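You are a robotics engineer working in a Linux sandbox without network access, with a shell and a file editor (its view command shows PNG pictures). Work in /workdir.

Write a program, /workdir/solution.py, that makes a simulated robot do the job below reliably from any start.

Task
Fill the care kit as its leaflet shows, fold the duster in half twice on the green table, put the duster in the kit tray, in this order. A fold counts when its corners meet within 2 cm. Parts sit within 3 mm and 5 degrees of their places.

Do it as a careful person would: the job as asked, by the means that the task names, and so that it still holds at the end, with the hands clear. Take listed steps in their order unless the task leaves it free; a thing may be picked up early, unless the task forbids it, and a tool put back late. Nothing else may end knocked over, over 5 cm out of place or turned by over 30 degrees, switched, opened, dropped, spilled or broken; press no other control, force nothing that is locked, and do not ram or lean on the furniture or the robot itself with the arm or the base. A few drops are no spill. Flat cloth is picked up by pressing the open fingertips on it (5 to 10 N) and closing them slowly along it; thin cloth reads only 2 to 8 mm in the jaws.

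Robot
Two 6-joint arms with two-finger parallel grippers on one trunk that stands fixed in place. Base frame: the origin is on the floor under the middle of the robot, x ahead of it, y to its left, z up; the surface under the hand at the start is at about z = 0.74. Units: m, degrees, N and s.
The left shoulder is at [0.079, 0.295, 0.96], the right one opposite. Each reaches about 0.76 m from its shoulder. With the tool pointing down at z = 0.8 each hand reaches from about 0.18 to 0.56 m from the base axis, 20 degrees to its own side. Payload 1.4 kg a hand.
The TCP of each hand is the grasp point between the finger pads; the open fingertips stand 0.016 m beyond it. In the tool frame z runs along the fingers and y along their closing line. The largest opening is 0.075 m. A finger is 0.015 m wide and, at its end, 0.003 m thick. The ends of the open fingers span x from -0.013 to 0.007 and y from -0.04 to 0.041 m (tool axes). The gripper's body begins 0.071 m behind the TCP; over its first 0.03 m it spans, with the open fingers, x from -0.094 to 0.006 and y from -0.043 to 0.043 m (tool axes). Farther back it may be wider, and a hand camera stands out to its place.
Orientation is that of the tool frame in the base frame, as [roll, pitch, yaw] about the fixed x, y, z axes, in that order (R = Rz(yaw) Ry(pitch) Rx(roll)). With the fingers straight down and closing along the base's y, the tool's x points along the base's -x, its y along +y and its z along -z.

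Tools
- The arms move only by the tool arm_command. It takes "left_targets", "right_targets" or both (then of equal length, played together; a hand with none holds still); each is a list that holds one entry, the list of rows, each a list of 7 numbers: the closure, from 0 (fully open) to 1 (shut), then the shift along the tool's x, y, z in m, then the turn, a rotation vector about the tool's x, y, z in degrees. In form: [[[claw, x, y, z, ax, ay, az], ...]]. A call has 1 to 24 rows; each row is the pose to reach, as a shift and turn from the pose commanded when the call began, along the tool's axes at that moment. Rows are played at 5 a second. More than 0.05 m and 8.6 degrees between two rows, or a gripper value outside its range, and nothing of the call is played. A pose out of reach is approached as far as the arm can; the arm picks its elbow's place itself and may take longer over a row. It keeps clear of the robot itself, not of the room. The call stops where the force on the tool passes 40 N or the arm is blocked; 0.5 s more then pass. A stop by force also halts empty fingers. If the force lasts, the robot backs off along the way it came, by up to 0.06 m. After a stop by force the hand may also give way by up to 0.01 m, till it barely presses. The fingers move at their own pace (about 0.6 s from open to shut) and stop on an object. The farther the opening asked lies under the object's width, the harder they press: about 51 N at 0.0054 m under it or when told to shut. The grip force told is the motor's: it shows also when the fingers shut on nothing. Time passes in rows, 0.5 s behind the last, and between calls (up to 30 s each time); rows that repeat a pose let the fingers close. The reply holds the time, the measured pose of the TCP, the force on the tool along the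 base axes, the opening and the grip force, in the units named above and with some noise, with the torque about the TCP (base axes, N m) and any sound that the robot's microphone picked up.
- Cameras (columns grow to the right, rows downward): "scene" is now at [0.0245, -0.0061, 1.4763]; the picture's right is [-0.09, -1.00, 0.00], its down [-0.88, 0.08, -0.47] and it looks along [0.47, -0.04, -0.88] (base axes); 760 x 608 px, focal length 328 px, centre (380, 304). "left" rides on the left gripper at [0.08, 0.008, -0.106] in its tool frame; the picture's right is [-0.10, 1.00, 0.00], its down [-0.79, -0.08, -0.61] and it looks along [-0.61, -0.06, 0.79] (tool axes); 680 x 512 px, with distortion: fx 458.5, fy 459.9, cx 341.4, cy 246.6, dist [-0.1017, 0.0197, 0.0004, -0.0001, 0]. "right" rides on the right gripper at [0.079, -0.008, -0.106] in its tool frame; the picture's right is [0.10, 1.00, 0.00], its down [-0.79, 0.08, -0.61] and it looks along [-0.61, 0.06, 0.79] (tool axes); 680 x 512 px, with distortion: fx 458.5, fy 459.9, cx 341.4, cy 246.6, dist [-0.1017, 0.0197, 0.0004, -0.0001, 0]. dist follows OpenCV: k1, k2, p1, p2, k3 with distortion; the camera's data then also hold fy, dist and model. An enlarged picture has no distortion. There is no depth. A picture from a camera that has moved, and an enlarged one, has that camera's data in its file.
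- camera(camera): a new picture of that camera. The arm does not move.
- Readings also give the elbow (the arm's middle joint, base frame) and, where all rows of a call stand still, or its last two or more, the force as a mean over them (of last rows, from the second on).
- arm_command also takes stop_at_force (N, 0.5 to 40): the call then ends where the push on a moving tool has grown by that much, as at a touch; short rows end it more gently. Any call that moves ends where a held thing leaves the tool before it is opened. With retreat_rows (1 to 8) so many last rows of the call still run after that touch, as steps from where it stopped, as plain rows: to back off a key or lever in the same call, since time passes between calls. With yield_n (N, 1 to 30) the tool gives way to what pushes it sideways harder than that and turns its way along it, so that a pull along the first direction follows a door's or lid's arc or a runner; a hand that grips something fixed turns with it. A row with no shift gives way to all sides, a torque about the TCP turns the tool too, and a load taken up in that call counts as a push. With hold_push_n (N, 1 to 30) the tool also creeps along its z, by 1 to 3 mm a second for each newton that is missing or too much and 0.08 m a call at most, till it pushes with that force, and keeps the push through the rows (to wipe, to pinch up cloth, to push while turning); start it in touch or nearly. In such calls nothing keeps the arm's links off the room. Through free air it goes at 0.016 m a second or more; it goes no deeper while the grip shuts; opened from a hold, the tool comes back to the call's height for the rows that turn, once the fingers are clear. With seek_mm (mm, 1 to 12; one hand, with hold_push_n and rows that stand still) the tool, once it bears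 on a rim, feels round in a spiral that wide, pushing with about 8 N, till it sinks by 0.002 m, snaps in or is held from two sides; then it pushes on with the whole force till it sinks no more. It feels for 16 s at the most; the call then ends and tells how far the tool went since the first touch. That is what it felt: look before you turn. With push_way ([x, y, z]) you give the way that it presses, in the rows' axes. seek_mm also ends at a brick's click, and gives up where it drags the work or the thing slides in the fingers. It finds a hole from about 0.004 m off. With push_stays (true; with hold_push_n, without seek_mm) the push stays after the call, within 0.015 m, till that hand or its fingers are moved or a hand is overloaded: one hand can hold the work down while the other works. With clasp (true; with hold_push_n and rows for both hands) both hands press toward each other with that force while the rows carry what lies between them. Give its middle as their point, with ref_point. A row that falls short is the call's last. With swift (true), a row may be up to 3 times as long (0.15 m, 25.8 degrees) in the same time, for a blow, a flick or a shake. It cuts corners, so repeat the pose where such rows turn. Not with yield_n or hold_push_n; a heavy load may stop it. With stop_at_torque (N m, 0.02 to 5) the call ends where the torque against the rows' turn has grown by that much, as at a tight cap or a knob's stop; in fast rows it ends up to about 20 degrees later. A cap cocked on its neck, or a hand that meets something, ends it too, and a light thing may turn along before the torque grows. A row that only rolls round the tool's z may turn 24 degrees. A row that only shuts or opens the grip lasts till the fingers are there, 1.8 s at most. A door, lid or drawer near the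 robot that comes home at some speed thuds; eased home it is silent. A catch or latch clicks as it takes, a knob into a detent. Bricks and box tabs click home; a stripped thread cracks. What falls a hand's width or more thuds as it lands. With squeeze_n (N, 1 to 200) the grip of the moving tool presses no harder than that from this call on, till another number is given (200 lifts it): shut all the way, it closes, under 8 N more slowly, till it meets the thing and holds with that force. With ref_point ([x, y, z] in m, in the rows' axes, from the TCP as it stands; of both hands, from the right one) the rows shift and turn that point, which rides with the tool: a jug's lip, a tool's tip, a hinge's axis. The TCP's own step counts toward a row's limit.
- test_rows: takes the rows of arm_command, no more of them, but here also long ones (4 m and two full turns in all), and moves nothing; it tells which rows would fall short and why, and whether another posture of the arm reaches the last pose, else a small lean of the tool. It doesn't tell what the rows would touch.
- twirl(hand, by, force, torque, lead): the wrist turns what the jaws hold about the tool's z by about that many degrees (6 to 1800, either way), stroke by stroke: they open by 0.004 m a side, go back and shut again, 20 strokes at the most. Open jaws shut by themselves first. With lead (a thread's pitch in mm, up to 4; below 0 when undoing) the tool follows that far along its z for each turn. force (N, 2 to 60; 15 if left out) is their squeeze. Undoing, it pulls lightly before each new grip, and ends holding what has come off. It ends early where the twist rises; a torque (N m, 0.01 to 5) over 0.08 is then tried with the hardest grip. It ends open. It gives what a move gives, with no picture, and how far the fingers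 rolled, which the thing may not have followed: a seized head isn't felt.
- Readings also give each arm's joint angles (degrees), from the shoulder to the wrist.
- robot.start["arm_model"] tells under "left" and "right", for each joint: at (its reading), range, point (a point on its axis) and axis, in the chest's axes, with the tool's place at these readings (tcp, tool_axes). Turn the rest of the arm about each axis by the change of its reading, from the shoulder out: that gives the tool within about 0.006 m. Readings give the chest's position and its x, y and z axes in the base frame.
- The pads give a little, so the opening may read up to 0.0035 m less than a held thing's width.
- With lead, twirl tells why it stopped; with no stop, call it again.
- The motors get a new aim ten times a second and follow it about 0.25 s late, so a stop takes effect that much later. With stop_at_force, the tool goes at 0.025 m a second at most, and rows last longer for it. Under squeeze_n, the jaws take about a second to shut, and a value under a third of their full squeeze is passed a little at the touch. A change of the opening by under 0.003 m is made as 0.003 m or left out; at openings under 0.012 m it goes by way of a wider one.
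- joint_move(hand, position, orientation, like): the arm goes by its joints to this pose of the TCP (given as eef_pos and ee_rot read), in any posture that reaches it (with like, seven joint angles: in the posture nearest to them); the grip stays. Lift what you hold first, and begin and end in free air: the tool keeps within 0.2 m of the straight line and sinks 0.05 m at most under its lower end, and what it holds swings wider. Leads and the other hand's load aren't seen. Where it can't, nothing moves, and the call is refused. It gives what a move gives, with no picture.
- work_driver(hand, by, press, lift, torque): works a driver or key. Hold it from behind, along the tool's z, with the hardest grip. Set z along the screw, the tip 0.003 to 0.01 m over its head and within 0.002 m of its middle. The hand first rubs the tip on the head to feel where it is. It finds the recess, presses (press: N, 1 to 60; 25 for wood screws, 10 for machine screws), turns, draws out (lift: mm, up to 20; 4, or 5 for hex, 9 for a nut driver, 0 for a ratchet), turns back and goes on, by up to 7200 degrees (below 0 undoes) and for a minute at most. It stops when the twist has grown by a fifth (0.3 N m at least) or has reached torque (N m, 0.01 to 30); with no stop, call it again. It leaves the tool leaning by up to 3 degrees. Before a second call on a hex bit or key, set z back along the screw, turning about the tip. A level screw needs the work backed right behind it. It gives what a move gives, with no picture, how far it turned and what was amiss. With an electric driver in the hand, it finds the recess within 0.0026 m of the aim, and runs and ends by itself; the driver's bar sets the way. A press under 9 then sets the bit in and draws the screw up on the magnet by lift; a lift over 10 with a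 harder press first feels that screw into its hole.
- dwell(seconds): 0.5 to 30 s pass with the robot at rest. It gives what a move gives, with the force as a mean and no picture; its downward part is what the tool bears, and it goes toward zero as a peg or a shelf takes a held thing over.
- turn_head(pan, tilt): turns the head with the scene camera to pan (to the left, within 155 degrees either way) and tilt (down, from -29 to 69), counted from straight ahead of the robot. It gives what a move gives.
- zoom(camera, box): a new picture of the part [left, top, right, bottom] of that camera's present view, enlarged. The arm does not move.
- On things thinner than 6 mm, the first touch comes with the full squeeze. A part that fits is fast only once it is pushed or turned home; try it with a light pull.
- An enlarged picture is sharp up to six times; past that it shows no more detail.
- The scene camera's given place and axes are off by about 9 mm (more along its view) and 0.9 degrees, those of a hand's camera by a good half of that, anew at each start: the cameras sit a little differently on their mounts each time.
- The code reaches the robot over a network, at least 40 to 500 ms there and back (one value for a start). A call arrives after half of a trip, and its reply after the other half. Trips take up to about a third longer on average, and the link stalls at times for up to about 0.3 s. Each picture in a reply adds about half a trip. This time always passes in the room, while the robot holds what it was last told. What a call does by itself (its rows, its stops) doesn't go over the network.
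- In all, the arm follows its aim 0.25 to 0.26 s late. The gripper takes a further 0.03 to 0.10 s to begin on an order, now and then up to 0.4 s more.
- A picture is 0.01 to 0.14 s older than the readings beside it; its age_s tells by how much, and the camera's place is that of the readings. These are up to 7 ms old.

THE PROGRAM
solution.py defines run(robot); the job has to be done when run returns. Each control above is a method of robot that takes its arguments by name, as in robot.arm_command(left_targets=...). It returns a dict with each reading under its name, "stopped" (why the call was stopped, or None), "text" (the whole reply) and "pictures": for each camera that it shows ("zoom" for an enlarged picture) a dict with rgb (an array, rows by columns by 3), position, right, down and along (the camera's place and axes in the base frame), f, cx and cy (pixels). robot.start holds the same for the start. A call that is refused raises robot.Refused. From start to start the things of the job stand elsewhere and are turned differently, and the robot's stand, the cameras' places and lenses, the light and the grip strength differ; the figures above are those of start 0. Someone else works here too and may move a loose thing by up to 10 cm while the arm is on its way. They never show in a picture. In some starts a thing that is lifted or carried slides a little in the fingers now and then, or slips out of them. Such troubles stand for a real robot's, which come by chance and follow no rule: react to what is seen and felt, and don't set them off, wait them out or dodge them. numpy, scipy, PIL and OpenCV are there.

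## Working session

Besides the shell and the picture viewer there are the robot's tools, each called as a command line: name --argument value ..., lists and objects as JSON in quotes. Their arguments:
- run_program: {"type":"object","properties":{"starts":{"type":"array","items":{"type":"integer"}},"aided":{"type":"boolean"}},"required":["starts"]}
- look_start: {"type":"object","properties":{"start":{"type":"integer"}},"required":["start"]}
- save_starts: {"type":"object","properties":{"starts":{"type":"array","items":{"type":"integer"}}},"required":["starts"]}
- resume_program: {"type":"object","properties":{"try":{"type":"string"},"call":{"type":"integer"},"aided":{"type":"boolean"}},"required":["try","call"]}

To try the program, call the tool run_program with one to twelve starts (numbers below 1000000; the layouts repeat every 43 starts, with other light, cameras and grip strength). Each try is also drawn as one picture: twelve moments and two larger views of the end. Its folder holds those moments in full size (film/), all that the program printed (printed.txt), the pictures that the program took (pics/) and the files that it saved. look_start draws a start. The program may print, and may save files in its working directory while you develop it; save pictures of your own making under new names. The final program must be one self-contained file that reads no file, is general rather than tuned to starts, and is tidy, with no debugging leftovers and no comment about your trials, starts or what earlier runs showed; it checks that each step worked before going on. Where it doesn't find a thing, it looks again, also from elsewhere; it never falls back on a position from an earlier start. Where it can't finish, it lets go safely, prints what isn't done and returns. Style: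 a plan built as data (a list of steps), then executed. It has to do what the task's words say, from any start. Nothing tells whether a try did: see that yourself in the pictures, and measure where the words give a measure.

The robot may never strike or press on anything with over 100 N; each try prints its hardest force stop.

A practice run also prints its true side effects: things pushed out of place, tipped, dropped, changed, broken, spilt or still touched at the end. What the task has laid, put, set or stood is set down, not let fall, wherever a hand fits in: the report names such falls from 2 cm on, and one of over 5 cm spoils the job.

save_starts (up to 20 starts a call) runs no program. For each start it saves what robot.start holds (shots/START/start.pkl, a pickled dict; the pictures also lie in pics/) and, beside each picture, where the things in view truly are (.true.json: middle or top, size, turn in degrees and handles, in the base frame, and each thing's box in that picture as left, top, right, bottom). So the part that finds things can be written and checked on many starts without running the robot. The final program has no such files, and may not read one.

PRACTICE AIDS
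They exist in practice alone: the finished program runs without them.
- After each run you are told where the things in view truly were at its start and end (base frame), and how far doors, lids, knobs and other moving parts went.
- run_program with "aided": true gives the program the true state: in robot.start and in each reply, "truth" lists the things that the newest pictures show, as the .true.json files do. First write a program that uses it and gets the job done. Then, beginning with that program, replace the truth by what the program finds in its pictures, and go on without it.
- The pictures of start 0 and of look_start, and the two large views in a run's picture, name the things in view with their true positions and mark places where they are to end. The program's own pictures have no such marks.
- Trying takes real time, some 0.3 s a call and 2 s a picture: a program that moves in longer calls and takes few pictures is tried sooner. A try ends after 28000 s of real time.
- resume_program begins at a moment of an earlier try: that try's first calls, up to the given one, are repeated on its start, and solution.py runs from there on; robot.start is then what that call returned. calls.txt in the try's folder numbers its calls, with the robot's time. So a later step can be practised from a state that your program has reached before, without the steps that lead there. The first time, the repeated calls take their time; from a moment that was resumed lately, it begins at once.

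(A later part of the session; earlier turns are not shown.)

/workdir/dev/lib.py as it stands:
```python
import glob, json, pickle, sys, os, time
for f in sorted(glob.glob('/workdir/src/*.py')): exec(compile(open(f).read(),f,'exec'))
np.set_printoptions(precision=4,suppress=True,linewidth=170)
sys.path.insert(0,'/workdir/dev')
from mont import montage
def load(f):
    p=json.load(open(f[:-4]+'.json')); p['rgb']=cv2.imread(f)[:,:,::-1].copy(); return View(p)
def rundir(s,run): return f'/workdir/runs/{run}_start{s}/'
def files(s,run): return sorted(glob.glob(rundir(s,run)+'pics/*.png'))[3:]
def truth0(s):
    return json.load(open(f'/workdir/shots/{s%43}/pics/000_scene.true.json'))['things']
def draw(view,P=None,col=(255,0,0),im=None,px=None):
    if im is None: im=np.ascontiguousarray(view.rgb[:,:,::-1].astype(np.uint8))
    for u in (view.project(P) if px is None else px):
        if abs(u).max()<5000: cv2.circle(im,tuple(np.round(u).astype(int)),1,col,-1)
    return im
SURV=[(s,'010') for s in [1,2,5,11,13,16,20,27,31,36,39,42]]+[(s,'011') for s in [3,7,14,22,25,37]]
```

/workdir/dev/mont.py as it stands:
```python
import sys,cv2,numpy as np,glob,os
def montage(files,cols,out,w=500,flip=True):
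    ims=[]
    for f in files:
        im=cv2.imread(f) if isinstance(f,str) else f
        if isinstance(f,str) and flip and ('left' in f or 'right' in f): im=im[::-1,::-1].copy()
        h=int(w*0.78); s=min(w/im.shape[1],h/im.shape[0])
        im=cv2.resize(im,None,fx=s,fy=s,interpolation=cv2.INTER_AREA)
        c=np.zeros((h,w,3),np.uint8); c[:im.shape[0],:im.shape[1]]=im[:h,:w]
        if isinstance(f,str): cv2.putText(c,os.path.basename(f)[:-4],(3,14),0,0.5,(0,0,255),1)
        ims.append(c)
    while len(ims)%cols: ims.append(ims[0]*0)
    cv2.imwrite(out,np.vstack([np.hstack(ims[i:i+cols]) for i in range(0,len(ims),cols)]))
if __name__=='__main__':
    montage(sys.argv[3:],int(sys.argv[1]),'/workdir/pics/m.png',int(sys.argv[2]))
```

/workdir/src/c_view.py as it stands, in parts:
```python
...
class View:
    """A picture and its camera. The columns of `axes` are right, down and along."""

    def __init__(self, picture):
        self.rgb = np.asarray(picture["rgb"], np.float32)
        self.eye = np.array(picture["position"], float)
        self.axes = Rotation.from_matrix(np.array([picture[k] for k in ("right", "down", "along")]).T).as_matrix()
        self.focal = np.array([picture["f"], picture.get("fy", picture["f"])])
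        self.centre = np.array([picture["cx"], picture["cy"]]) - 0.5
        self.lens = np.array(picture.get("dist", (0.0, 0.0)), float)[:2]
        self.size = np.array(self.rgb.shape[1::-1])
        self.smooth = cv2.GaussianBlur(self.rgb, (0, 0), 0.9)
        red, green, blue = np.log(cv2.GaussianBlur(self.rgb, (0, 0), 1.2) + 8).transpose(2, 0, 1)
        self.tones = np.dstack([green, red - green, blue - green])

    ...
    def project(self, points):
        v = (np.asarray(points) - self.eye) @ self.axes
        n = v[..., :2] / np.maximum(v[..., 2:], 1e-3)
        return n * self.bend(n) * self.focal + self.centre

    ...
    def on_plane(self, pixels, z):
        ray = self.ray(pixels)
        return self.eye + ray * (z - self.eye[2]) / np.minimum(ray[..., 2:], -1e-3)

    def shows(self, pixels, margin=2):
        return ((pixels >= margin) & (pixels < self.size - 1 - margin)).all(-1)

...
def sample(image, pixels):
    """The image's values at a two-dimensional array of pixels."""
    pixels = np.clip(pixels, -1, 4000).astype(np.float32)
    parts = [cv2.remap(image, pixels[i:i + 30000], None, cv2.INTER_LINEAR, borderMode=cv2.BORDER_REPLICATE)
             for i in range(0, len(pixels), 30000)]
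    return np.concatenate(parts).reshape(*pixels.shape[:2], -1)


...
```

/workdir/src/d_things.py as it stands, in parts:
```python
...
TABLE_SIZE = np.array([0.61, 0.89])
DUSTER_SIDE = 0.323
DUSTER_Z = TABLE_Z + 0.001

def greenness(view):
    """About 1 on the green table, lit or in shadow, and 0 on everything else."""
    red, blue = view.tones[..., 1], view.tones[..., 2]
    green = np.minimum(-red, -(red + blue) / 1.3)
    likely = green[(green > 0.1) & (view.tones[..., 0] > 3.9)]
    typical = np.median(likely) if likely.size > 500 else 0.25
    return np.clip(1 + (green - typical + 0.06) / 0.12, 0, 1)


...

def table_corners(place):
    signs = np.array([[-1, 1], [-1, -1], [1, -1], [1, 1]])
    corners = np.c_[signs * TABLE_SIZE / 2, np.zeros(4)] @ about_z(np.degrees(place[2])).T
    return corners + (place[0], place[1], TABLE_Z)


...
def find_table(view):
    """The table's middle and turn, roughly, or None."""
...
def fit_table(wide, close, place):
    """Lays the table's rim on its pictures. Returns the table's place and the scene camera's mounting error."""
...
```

View /workdir/pics/m.png

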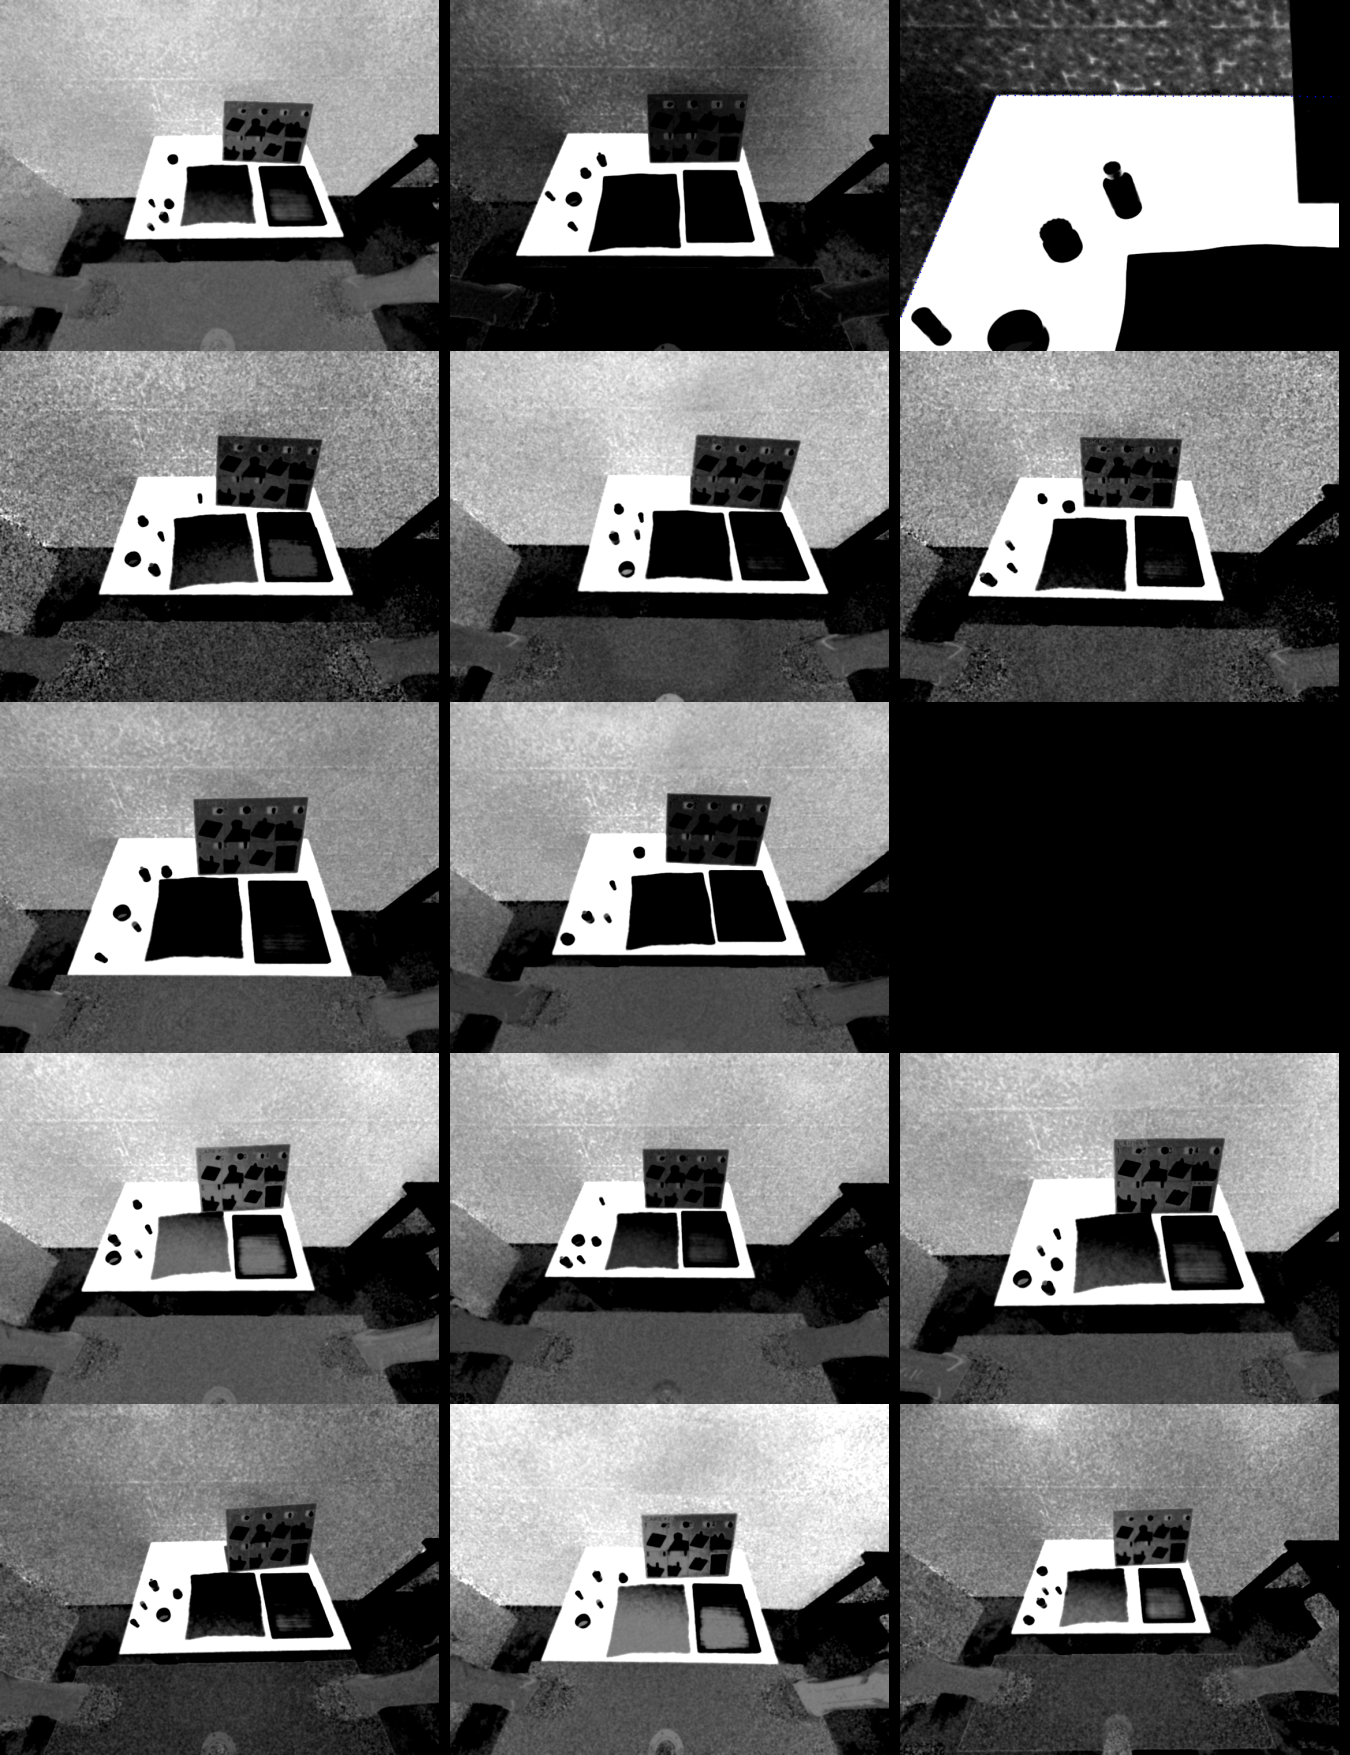

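```bash
cd /workdir; cat > dev/t7.py <<'E'
exec(open('/workdir/dev/lib.py').read())
for s in list(range(0,46,3)):
  for cam in ('scene','right'):
    v=load(f'/workdir/shots/{s}/pics/000_{cam}.png'); T={t['name']:t for t in truth0(s)}
    tab=T['green table']['top']; cl=T['duster']['centre']
    def st(P):
        px=v.project(P); px=px[v.shows(px)]
        if len(px)<5: return '-'
        t=sample(v.tones,px[:,None])[:,0]; q=np.percentile(t,[15,50,85],axis=0); return ' '.join('%.2f/%.2f/%.2f'%tuple(q[:,i]) for i in range(3))
    rng=np.random.default_rng(0); U=rng.random((500,3))
    if cam=='scene': print(s,'tab',st(np.array(tab)+[-.3,.25,0]+U*[.6,.18,0]),'| wall',st(np.array([.95,.1,.5])+U*[0,.6,.4]),'| cloth',st(np.array(cl)+[-.14,.09,0]+U*[.28,.05,0]))
    else: print('    hand cloth',st(np.array(cl)+[-.14,-.14,0]+U*[.12,.28,0]))
E
python3 dev/t7.py
```

```text
0 tab 4.49/5.01/5.21 -0.18/-0.15/-0.01 -0.09/-0.08/0.00 | wall 4.23/4.97/5.16 -0.18/-0.08/-0.01 -0.09/0.02/0.04 | cloth 5.29/5.45/5.51 0.01/0.07/0.15 -0.88/-0.69/-0.56
    hand cloth 5.14/5.29/5.47 0.10/0.20/0.21 -0.95/-0.91/-0.68
3 tab 4.94/5.10/5.23 -0.15/-0.12/-0.10 -0.14/-0.12/-0.11 | wall 4.91/5.03/5.17 -0.14/-0.05/-0.04 -0.13/0.01/0.02 | cloth 5.48/5.51/5.53 0.03/0.05/0.08 -0.61/-0.57/-0.50
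    hand cloth 5.11/5.33/5.43 0.03/0.12/0.18 -0.95/-0.72/-0.50
6 tab 5.01/5.15/5.28 -0.20/-0.18/-0.16 -0.06/-0.05/-0.04 | wall 4.99/5.08/5.21 -0.20/-0.10/-0.09 -0.05/0.07/0.09 | cloth 5.54/5.55/5.56 0.00/0.01/0.03 -0.53/-0.51/-0.47
    hand cloth 5.34/5.53/5.56 0.01/0.04/0.15 -0.85/-0.67/-0.56
9 tab 4.87/5.02/5.17 -0.10/-0.07/-0.01 -0.16/-0.14/-0.13 | wall 4.78/4.95/5.08 -0.10/-0.01/0.06 -0.15/-0.04/-0.00 | cloth 5.43/5.46/5.47 0.07/0.09/0.12 -0.63/-0.59/-0.55
    hand cloth 5.11/5.30/5.35 0.19/0.21/0.24 -0.95/-0.86/-0.74
12 tab 4.87/5.03/5.23 -0.18/-0.15/-0.10 -0.13/-0.11/-0.10 | wall 4.84/4.96/5.07 -0.17/-0.07/-0.06 -0.12/0.02/0.03 | cloth 5.45/5.50/5.52 0.04/0.06/0.09 -0.72/-0.69/-0.61
    hand cloth 5.33/5.47/5.53 0.04/0.09/0.14 -0.88/-0.82/-0.75
15 tab 4.41/5.08/5.30 -0.16/-0.13/0.01 -0.11/-0.09/-0.01 | wall 4.45/5.11/5.28 -0.16/-0.07/0.01 -0.11/-0.01/0.03 | cloth 5.51/5.57/5.57 -0.00/0.00/0.06 -0.76/-0.50/-0.48
    hand cloth 5.09/5.37/5.49 0.07/0.16/0.19 -0.92/-0.81/-0.61
18 tab 4.79/4.98/5.17 -0.13/-0.11/-0.06 -0.15/-0.13/-0.12 | wall 4.78/4.92/5.06 -0.13/-0.03/-0.02 -0.14/-0.00/0.02 | cloth 5.41/5.44/5.47 0.10/0.12/0.15 -0.78/-0.74/-0.71
    hand cloth 4.06/5.34/5.42 0.12/0.15/0.18 -0.90/-0.82/-0.26
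21 tab 4.63/4.96/5.13 -0.15/-0.12/0.03 -0.16/-0.14/-0.12 | wall 4.83/4.98/5.17 -0.14/-0.04/0.02 -0.14/-0.02/0.00 | cloth 5.30/5.41/5.48 0.09/0.15/0.19 -0.93/-0.83/-0.73
    hand cloth 4.98/5.15/5.33 0.22/0.23/0.24 -1.04/-0.99/-0.91
24 tab 3.89/4.62/5.10 -0.16/-0.05/0.02 -0.12/-0.09/-0.00 | wall 4.22/4.92/5.40 -0.17/-0.06/0.01 -0.11/-0.00/0.02 | cloth 5.26/5.41/5.43 0.10/0.11/0.16 -0.91/-0.77/-0.72
    hand cloth 4.74/4.96/5.18 0.05/0.21/0.21 -0.99/-0.96/-0.13
27 tab 4.92/5.06/5.21 -0.17/-0.15/-0.13 -0.06/-0.05/-0.04 | wall 4.84/4.97/5.11 -0.16/-0.07/-0.06 -0.05/0.09/0.09 | cloth 5.43/5.45/5.46 0.05/0.06/0.08 -0.62/-0.57/-0.53
    hand cloth 5.32/5.42/5.55 0.01/0.14/0.16 -0.84/-0.80/-0.62
30 tab 4.49/4.89/5.08 -0.16/-0.13/0.02 -0.16/-0.14/-0.08 | wall 4.39/4.88/5.07 -0.14/-0.06/0.02 -0.14/-0.02/-0.00 | cloth 5.26/5.40/5.42 0.11/0.12/0.17 -0.96/-0.79/-0.77
    hand cloth 4.86/5.04/5.16 0.19/0.20/0.21 -1.00/-0.95/-0.89
33 tab 5.02/5.15/5.31 -0.18/-0.16/-0.12 -0.07/-0.06/-0.05 | wall 5.01/5.11/5.20 -0.17/-0.08/-0.07 -0.06/0.08/0.09 | cloth 5.56/5.57/5.57 -0.00/0.00/0.01 -0.55/-0.51/-0.46
    hand cloth 4.28/5.48/5.49 0.07/0.09/0.13 -0.73/-0.64/-0.30
36 tab 4.42/4.94/5.08 -0.03/-0.00/0.15 -0.25/-0.23/-0.17 | wall 4.78/4.97/5.16 -0.02/0.06/0.10 -0.24/-0.13/-0.08 | cloth 5.36/5.44/5.46 0.11/0.13/0.21 -0.91/-0.73/-0.69
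    hand cloth 5.29/5.51/5.57 -0.00/0.06/0.19 -0.94/-0.79/-0.60
39 tab 5.06/5.20/5.34 -0.14/-0.13/-0.10 -0.14/-0.13/-0.12 | wall 4.96/5.13/5.28 -0.14/-0.06/-0.04 -0.13/-0.03/0.00 | cloth 5.55/5.56/5.57 0.00/0.01/0.01 -0.49/-0.44/-0.42
    hand cloth 5.17/5.43/5.49 0.07/0.11/0.17 -0.91/-0.70/-0.56
42 tab 4.63/4.91/5.05 -0.16/-0.13/-0.02 -0.14/-0.12/-0.11 | wall 4.80/4.91/5.06 -0.16/-0.06/-0.05 -0.13/-0.03/0.01 | cloth 5.37/5.39/5.40 0.04/0.06/0.07 -0.62/-0.56/-0.54
    hand cloth 3.81/5.30/5.32 0.06/0.07/0.11 -0.67/-0.58/-0.18
45 tab 4.83/4.98/5.08 -0.13/-0.11/-0.08 -0.19/-0.18/-0.16 | wall 4.82/4.97/5.13 -0.13/-0.03/-0.02 -0.19/-0.05/-0.03 | cloth 5.37/5.41/5.45 0.07/0.11/0.14 -0.81/-0.74/-0.65
    hand cloth 5.17/5.43/5.54 0.02/0.12/0.20 -1.00/-0.85/-0.70
```

```bash
cd /workdir; python3 - <<'E'
s=open('src/c_view.py').read()
s=s.replace('''    def __init__(self, picture):''','''    def __init__(self, picture, cast=(0.0, 0.0)):''')
s=s.replace('''self.tones = np.dstack([green, red - green, blue - green])''','''self.tones = np.dstack([green, red - green - cast[0], blue - green - cast[1]]).astype(np.float32)''')
s=s.replace('''"""A picture and its camera. The columns of `axes` are right, down and along."""''','''"""A picture and its camera. The columns of `axes` are right, down and along.

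    `tones` holds log brightness and the log ratios of red and of blue to green, less the colour cast.
    """''')
open('src/c_view.py','w').write(s)
s=open('src/d_things.py').read()
a=s.index('def greenness'); b=s.index('def table_corners')
s=s[:a]+'''def colour_cast(view):
    """The camera's colour cast, judged by the green table top."""
    pixels = np.stack(np.meshgrid(*(np.arange(0, n, 4) for n in view.size)), -1)
    level, red, blue = view.tones[::4, ::4].transpose(2, 0, 1)
    spot = view.on_plane(pixels, TABLE_Z)
    table = ((np.abs(spot[..., 0] - 0.53) < 0.3) & (np.abs(spot[..., 1]) < 0.55) & (level > 4.2)
             & (np.abs(red + blue + 0.26) < 0.09) & (np.abs(red - blue - 0.03) < 0.25))
    if table.sum() < 50:
        return np.zeros(2)
    return np.array([np.median(red[table]), np.median(blue[table])]) - TABLE_TONE


def greenness(view):
    """About 1 on the green table, lit or in shadow, and 0 on everything else."""
    red, blue = view.tones[..., 1], view.tones[..., 2]
    return np.clip((-red - blue - 0.09) / 0.1, 0, 1) * np.clip((0.22 - red + blue) / 0.1, 0, 1)


def yellowness(view):
    """About 1 on the yellow duster and 0 on the table, the tray and the robot."""
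    red, blue = view.tones[..., 1], view.tones[..., 2]
    return np.clip((-blue - 0.27) / 0.14, 0, 1) * np.clip((-red - blue - 0.27) / 0.1, 0, 1)


'''+s[b:]
s=s.replace("DUSTER_SIDE = 0.323","TABLE_TONE = np.array([-0.12, -0.12])\nDUSTER_SIDE = 0.323")
open('src/d_things.py','w').write(s)
s=open('dev/lib.py').read()
s=s.replace("def load(f):","def load(f,cast=(0,0)):").replace("return View(p)","return View(p,cast)")
s+='''
def scene_views(s,run,n=5):
    F=files(s,run)[:n]; cast=colour_cast(load(F[0])); return [load(f,cast) for f in F]
def gray(m): return cv2.cvtColor((m*255).astype(np.uint8),8)
'''
open('dev/lib.py','w').write(s)
E
cat > dev/t6.py <<'E'
exec(open('/workdir/dev/lib.py').read())
ims=[];out={}
for s,run in SURV:
    V=scene_views(s,run); T=truth0(s); tab=[t for t in T if t['name']=='green table'][0]['top']
    p=find_table(V[0])
    if p is None: print(s,'none'); ims.append(gray(greenness(V[0]))); continue
    t=time.time(); place,x,n=fit_table(V[0],V[1:5],p); out[s]=(place,x)
    print(s,(p[:2]-tab[:2])*1e3,(place[:2]-tab[:2])*1e3,np.degrees(place[2]).round(2),x[:3]*1e3,np.degrees(x[3:]),n,round(time.time()-t,2),colour_cast(V[1]),colour_cast(V[4]))
    if s in(36,39): ims+=[np.dstack([0*greenness(v),greenness(v)*255,yellowness(v)*255]).astype(np.uint8) for v in (V[0],V[1],V[4])]
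pickle.dump(out,open('/workdir/dev/tab.pkl','wb'))
montage(ims[:9],3,'/workdir/pics/m.png',400)
E
python3 dev/t6.py
```

```text
1 [-18.6682  10.1438] [-6.3262  6.0058] 0.52 [-0.0103 -0.2935 -1.454 ] [ 0.5581  0.1533 -0.1102] 319 0.05 [-0.0077  0.0026] [-0.0233 -0.0171]
2 [0.5336 5.6263] [-0.0164 -1.6157] -0.06 [-0.0182  3.5575 15.9758] [ 0.1201  0.2733 -0.1978] 320 0.05 [-0.0024  0.0058] [-0.0102 -0.0089]
5 [ 0.0961 -5.421 ] [-5.5026 -2.4653] -0.41 [ 0.0075  2.9205 13.2001] [-0.0629 -0.1169  0.0853] 326 0.05 [-0.005   0.0022] [-0.0204 -0.0122]
11 [11.56   -3.9096] [  1.3278 -15.0566] -0.46 [-0.0279  2.9199 13.1773] [-0.264   0.6211 -0.4524] 295 0.05 [-0.0066  0.0025] [-0.0173 -0.0127]
13 [-9.1784  2.008 ] [-12.3426 -12.0333] -0.78 [-0.0251  2.7251 12.1682] [ 0.1105  0.6096 -0.4466] 327 0.05 [-0.0019  0.004 ] [-0.021  -0.0112]
16 [13.7114  0.2192] [13.2634  1.9731] -0.38 [ 0.0042  3.4076 15.2354] [-0.1505 -0.126   0.0914] 298 0.05 [0.0026 0.012 ] [-0.0148 -0.0065]
20 [ 12.5278 -15.984 ] [ -3.7458 -13.4943] -0.22 [ 0.0062  3.0855 14.0577] [-0.6377 -0.0421  0.0309] 317 0.05 [-0.0012  0.0058] [-0.0191 -0.0154]
27 none
31 [-2.1547 -0.5231] [-8.6143  1.8676] 0.02 [ 0.006   3.8051 17.1428] [-0.0939 -0.0387  0.0299] 320 0.05 [-0.0065  0.0054] [-0.018  -0.0098]
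36 [-0.5988  4.9409] [-4.3704 -9.3939] -0.54 [-0.0358 -0.2667 -1.1016] [-0.1087  0.642  -0.4672] 300 0.05 [-0.0007  0.0023] [-0.0237 -0.0215]
39 [7.1163 4.1305] [-7.9713  0.2577] 0.27 [-0.0097  3.0469 13.8444] [-0.4275  0.1058 -0.0765] 323 0.06 [-0.0048  0.0031] [-0.0227 -0.0174]
42 [-10.8617   2.7399] [-3.649   2.9097] -0.29 [0.0004 0.4946 2.1413] [ 0.3179 -0.015   0.012 ] 342 0.06 [-0.0105  0.002 ] [-0.0264 -0.0148]
3 [-15.0468 -13.3464] [-9.1459 -8.4369] 0.43 [0.0123 2.0208 8.9879] [ 0.4117 -0.2127  0.1553] 323 0.06 [-0.0041  0.003 ] [-0.0227 -0.0214]
7 [10.0029  7.9412] [-3.9152 10.3351] 0.99 [ 0.0058  4.6257 20.7734] [-0.3875 -0.0251  0.0185] 327 0.06 [-0.0023  0.0038] [-0.0193 -0.0129]
14 [-13.7939   2.6903] [-24.0562 -10.6723] 0.0 [-0.0336  5.1395 23.0801] [-0.0343  0.5734 -0.418 ] 333 0.06 [-0.0104  0.0024] [-0.029 -0.012]
22 [8.3911 5.1441] [13.0119  1.387 ] -0.72 [-0.0094  4.2492 18.9036] [ 0.2463  0.1492 -0.1098] 294 0.05 [0.0003 0.0055] [-0.024  -0.0144]
25 [-30.1946  -4.8213] [-10.3591  -4.57  ] 0.12 [ 0.0007 -1.0092 -4.7537] [0.7698 0.0004 0.0021] 328 0.06 [-0.0061  0.0042] [-0.0202 -0.0121]
37 [2.9144 8.6983] [-6.6369  2.6722] 0.22 [-0.0049 -0.9045 -3.9037] [-0.5128  0.2433 -0.1765] 319 0.06 [-0.0114  0.0021] [-0.0242 -0.0146]
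```

View /workdir/pics/m.png

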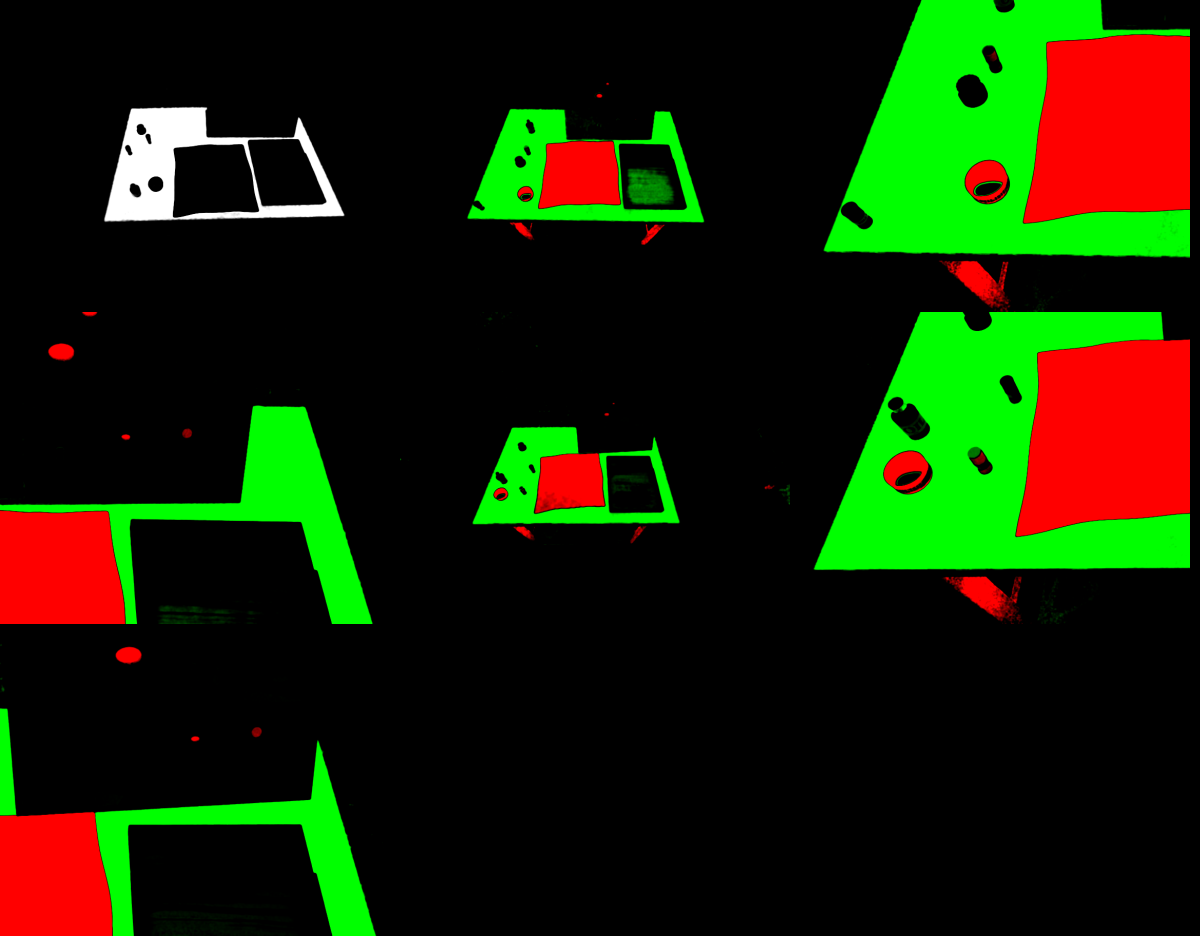

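```bash
cd /workdir; ls; wc -l src/*.py dev/*.py
```

```text
dev
pics
runs
shots
solution.py
src
start0
summ.py
    8 src/a_head.py
   69 src/b_geom.py
  121 src/c_view.py
   94 src/d_things.py
   89 dev/base.py
   22 dev/e1.py
   41 dev/e2.py
   18 dev/e3.py
   12 dev/e4.py
   38 dev/e5.py
   25 dev/kin0.py
   21 dev/lib.py
   15 dev/mont.py
   18 dev/t1.py
   29 dev/t2.py
   10 dev/t3.py
   46 dev/t4.py
   33 dev/t5.py
   11 dev/t6.py
   12 dev/t7.py
   55 dev/vis.py
  787 total
```

```bash
cd /workdir; cat src/a_head.py src/b_geom.py src/c_view.py src/d_things.py
```

```text
"""Fill the care kit as its leaflet shows, fold the duster twice and lay it in the kit tray."""
from collections import namedtuple

import cv2
import numpy as np
from scipy import ndimage
from scipy.spatial.transform import Rotation

# ---------------------------------------------------------------- geometry

UP = np.array([0.0, 0.0, 1.0])
TABLE_Z = 0.74


def unit(v):
    v = np.asarray(v, float)
    return v / np.maximum(np.linalg.norm(v, axis=-1, keepdims=True), 1e-12)


def norm(v):
    return np.linalg.norm(v, axis=-1)


def at_height(p, z):
    return np.array([p[0], p[1], z])


def flat(v):
    return at_height(v, 0.0)


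def bearing(v):
    return np.degrees(np.arctan2(v[1], v[0]))


def turned(rotvec):
    return cv2.Rodrigues(np.asarray(rotvec, float))[0]


def about_z(degrees):
    return turned(UP * np.radians(degrees))


def rotvec_of(matrix):
    return Rotation.from_matrix(matrix).as_rotvec()


def segment(a, b, n):
    """Points along a straight edge, with their tangents."""
    a, b = np.asarray(a, float), np.asarray(b, float)
    return a + (b - a) * (np.arange(n)[:, None] + 0.5) / n, np.tile(unit(b - a), (n, 1))


def arc(centre, radius, n, start=0.0, end=2 * np.pi, axes=np.eye(3)):
    """Points along a circular edge, with their tangents."""
    a = (start + (np.arange(n) + 0.5) / n * (end - start))[:, None]
    return (centre + radius * (np.cos(a) * axes[0] + np.sin(a) * axes[1]),
            np.cos(a) * axes[1] - np.sin(a) * axes[0])


def joined(edges):
    return np.vstack([e[0] for e in edges]), np.vstack([e[1] for e in edges])


def solve(residuals, x, mean, sigma, scale, rounds=4):
    """Robust Gauss-Newton fit of x, under a Gaussian prior."""
    x, sigma = np.array(x, float), np.asarray(sigma, float)
    for _ in range(rounds):
        r = residuals(x)
        if not len(r):
            break
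        jac = np.stack([(residuals(x + step) - r) / 1e-3 for step in np.diag(sigma * 1e-3)], 1)
        weighted = jac.T / (scale ** 2 + r ** 2)
        x -= sigma * np.linalg.solve(weighted @ jac + np.eye(len(x)), weighted @ r + (x - mean) / sigma)
    return x


# ---------------------------------------------------------------- pictures

class View:
    """A picture and its camera. The columns of `axes` are right, down and along.

    `tones` holds log brightness and the log ratios of red and of blue to green, less the colour cast.
    """

    def __init__(self, picture, cast=(0.0, 0.0)):
        self.rgb = np.asarray(picture["rgb"], np.float32)
        self.eye = np.array(picture["position"], float)
        self.axes = Rotation.from_matrix(np.array([picture[k] for k in ("right", "down", "along")]).T).as_matrix()
        self.focal = np.array([picture["f"], picture.get("fy", picture["f"])])
        self.centre = np.array([picture["cx"], picture["cy"]]) - 0.5
        self.lens = np.array(picture.get("dist", (0.0, 0.0)), float)[:2]
        self.size = np.array(self.rgb.shape[1::-1])
        self.smooth = cv2.GaussianBlur(self.rgb, (0, 0), 0.9)
        red, green, blue = np.log(cv2.GaussianBlur(self.rgb, (0, 0), 1.2) + 8).transpose(2, 0, 1)
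        self.tones = np.dstack([green, red - green - cast[0], blue - green - cast[1]]).astype(np.float32)

    def placed(self, eye, axes):
        view = object.__new__(View)
        view.__dict__.update(self.__dict__, eye=eye, axes=axes)
        return view

    def nudged(self, x):
        """The same picture, its camera shifted and turned along its own axes."""
        return self.placed(self.eye + self.axes @ x[:3], self.axes @ turned(x[3:6]))

    def bend(self, n):
        r2 = np.minimum((n * n).sum(-1, keepdims=True), 2.0)
        return 1 + self.lens[0] * r2 + self.lens[1] * r2 * r2

    def project(self, points):
        v = (np.asarray(points) - self.eye) @ self.axes
        n = v[..., :2] / np.maximum(v[..., 2:], 1e-3)
        return n * self.bend(n) * self.focal + self.centre

    def ray(self, pixels):
        n = seen = (np.asarray(pixels, float) - self.centre) / self.focal
        for _ in range(6):
            n = seen / self.bend(n)
        return np.concatenate([n, np.ones_like(n[..., :1])], -1) @ self.axes.T

    def on_plane(self, pixels, z):
        ray = self.ray(pixels)
        return self.eye + ray * (z - self.eye[2]) / np.minimum(ray[..., 2:], -1e-3)

    def shows(self, pixels, margin=2):
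        return ((pixels >= margin) & (pixels < self.size - 1 - margin)).all(-1)

    def pixels_per_mm(self, point):
        return self.focal[0] * 1e-3 / ((point - self.eye) @ self.axes[:, 2])

    def normals(self, points, tangents):
        """Where edge points appear, and the direction across the edge there."""
        pixels = self.project(points)
        along = unit(self.project(points + tangents * 1e-4) - pixels)
        return pixels, np.stack([-along[:, 1], along[:, 0]], 1)


def sample(image, pixels):
    """The image's values at a two-dimensional array of pixels."""
    pixels = np.clip(pixels, -1, 4000).astype(np.float32)
    parts = [cv2.remap(image, pixels[i:i + 30000], None, cv2.INTER_LINEAR, borderMode=cv2.BORDER_REPLICATE)
             for i in range(0, len(pixels), 30000)]
    return np.concatenate(parts).reshape(*pixels.shape[:2], -1)


def largest_patch(mask):
    count, labels, stats, _ = cv2.connectedComponentsWithStats(mask.astype(np.uint8))
    return labels == 1 + stats[1:, cv2.CC_STAT_AREA].argmax() if count > 1 else np.zeros(mask.shape, bool)


def border(mask):
    """The pixels round a mask's largest patch, in order."""
    contours = cv2.findContours(mask.astype(np.uint8), cv2.RETR_EXTERNAL, cv2.CHAIN_APPROX_NONE)[0]
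    return max(contours, key=cv2.contourArea)[:, 0].astype(float) if contours else np.zeros((0, 2))


Edges = namedtuple("Edges", "index pixels normals")


def find_edges(view, points, tangents, reach, image=None, free=None):
    """For each point of a model edge, the strongest edge in the picture within `reach` pixels across it."""
    image = view.smooth if image is None else image
    pixels, normals = view.normals(points, tangents)
    offsets = np.arange(-reach - 0.5, reach + 0.6, 0.5)
    profile = sample(image, pixels[:, None] + normals[:, None] * offsets[:, None])
    slope = norm(profile[:, 2:] - profile[:, :-2])
    peak = np.clip(slope.argmax(1), 1, slope.shape[1] - 2)
    before, top, after = (slope[np.arange(len(peak)), peak + k] for k in (-1, 0, 1))
    offset = offsets[peak + 1] + 0.25 * (before - after) / np.minimum(before - 2 * top + after, -1e-6)
    good = (top >= before) & (top >= after) & (top > 1.5) & view.shows(pixels, reach + 1)
    if free is not None:
        good &= sample(free, pixels[:, None])[:, 0, 0] > 0.5
    return Edges(np.flatnonzero(good), (pixels + normals * offset[:, None])[good], normals[good])


def misfit(view, points, edges):
    """How many pixels the model's points lie off the edges found for them."""
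    return ((view.project(points[edges.index]) - edges.pixels) * edges.normals).sum(1)


def best_shift(view, points, tangents, reach, image=None, free=None):
    """The shift in pixels that lays a model's edges best on the picture's."""
    image = view.smooth if image is None else image
    pixels, normals = view.normals(points, tangents)
    step = max(1.5, reach / 25)
    image = cv2.GaussianBlur(image, (0, 0), step / 1.5)
    steps = np.arange(-reach, reach + 0.1, step)
    shifts = np.stack(np.meshgrid(steps, steps), -1).reshape(-1, 1, 2)
    at = pixels + shifts
    across = norm(sample(image, at + normals * step) - sample(image, at - normals * step))
    along = norm(sample(image, at + normals[:, ::-1] * (step, -step)) - sample(image, at - normals[:, ::-1] * (step, -step)))
    worth = (across - along) / (across + along + 12) * view.shows(at)
    if free is not None:
        worth *= sample(free, at)[..., 0]
    return shifts[worth.sum(1).argmax(), 0]


# ---------------------------------------------------------------- table and duster

TABLE_SIZE = np.array([0.61, 0.89])
TABLE_TONE = np.array([-0.12, -0.12])
DUSTER_SIDE = 0.323
DUSTER_Z = TABLE_Z + 0.001


def colour_cast(view):
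    """The camera's colour cast, judged by the green table top."""
    pixels = np.stack(np.meshgrid(*(np.arange(0, n, 4) for n in view.size)), -1)
    level, red, blue = view.tones[::4, ::4].transpose(2, 0, 1)
    spot = view.on_plane(pixels, TABLE_Z)
    table = ((np.abs(spot[..., 0] - 0.53) < 0.3) & (np.abs(spot[..., 1]) < 0.55) & (level > 4.2)
             & (np.abs(red + blue + 0.26) < 0.09) & (np.abs(red - blue - 0.03) < 0.25))
    if table.sum() < 50:
        return np.zeros(2)
    return np.array([np.median(red[table]), np.median(blue[table])]) - TABLE_TONE


def greenness(view):
    """About 1 on the green table, lit or in shadow, and 0 on everything else."""
    red, blue = view.tones[..., 1], view.tones[..., 2]
    return np.clip((-red - blue - 0.09) / 0.1, 0, 1) * np.clip((0.22 - red + blue) / 0.1, 0, 1)


def yellowness(view):
    """About 1 on the yellow duster and 0 on the table, the tray and the robot."""
    red, blue = view.tones[..., 1], view.tones[..., 2]
    return np.clip((-blue - 0.27) / 0.14, 0, 1) * np.clip((-red - blue - 0.27) / 0.1, 0, 1)


def table_corners(place):
    signs = np.array([[-1, 1], [-1, -1], [1, -1], [1, 1]])
    corners = np.c_[signs * TABLE_SIZE / 2, np.zeros(4)] @ about_z(np.degrees(place[2])).T
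    return corners + (place[0], place[1], TABLE_Z)


def table_edges(place):
    c = table_corners(place)
    return joined([segment(c[i], c[(i + 1) % 4], 80) for i in range(4)])


def find_table(view):
    """The table's middle and turn, roughly, or None."""
    mask = largest_patch(cv2.morphologyEx((greenness(view) > 0.6).astype(np.uint8), cv2.MORPH_OPEN, np.ones((5, 5))))
    if mask.sum() < 2000:
        return None
    points = view.on_plane(border(mask), TABLE_Z)[:, :2].astype(np.float32)
    middle, sides, angle = cv2.minAreaRect(points * 1000)
    if norm(np.sort(sides) / 1000 - TABLE_SIZE) > 0.12:
        return None
    angle += 90 * (sides[0] > sides[1])
    return np.array([middle[0] / 1000, middle[1] / 1000, np.radians((angle + 90) % 180 - 90)])


def fit_table(wide, close, place):
    """Lays the table's rim on its pictures. Returns the table's place and the scene camera's mounting error."""
    mean = np.r_[np.zeros(6), place]
    sigma = np.r_[0.005, 0.005, 0.009, [0.009] * 3, 0.1, 0.1, 0.1]
    x, green = mean, {id(view): greenness(view) for view in [wide] + close}
    for views, reach in (([wide], 9), ([wide], 5), ([wide], 3), (close, 6), (close, 4), (close, 3)):
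        points, tangents = table_edges(x[6:])
        seen = []
        for view in views:
            edges = find_edges(view.nudged(x), points, tangents, reach, green[id(view)] * 100)
            sides = edges.pixels[:, None] + edges.normals[:, None] * np.array([-7, -4, 4, 7])[:, None]
            across = sample(green[id(view)], sides)[..., 0] if len(sides) else np.zeros((0, 4))
            clean = (across[:, :2].min(1) > 0.7) & (across[:, 2:].max(1) < 0.4)
            seen.append((view, Edges(*(part[clean] for part in edges))))

        def residuals(x):
            points = table_edges(x[6:])[0]
            return np.concatenate([misfit(view.nudged(x), points, edges) for view, edges in seen])

        x = solve(residuals, x, mean, sigma, reach / 3)
    return x[6:], x[:6], int((np.abs(residuals(x)) < 1).sum())


def duster_rim(view, z=DUSTER_Z):
    """The duster's outline on the table, anticlockwise with a point every 4 mm, or None."""
    mask = cv2.morphologyEx((yellowness(view) > 0.5).astype(np.uint8), cv2.MORPH_OPEN, np.ones((3, 3)))
    pixels = border(mask)
    if len(pixels) < 100:
        return None
    points = ndimage.gaussian_filter1d(view.on_plane(pixels, z), 2, axis=0, mode="wrap")
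    way = np.r_[0, np.cumsum(norm(np.diff(points, axis=0)))]
    points = np.stack([np.interp(np.arange(0, way[-1], 0.004), way, c) for c in points.T], 1)
    tangents = unit(np.roll(points, -1, 0) - np.roll(points, 1, 0))
    edges = find_edges(view, points, tangents, 3)
    points[edges.index] = view.on_plane(edges.pixels, z)
    return points, tangents
```

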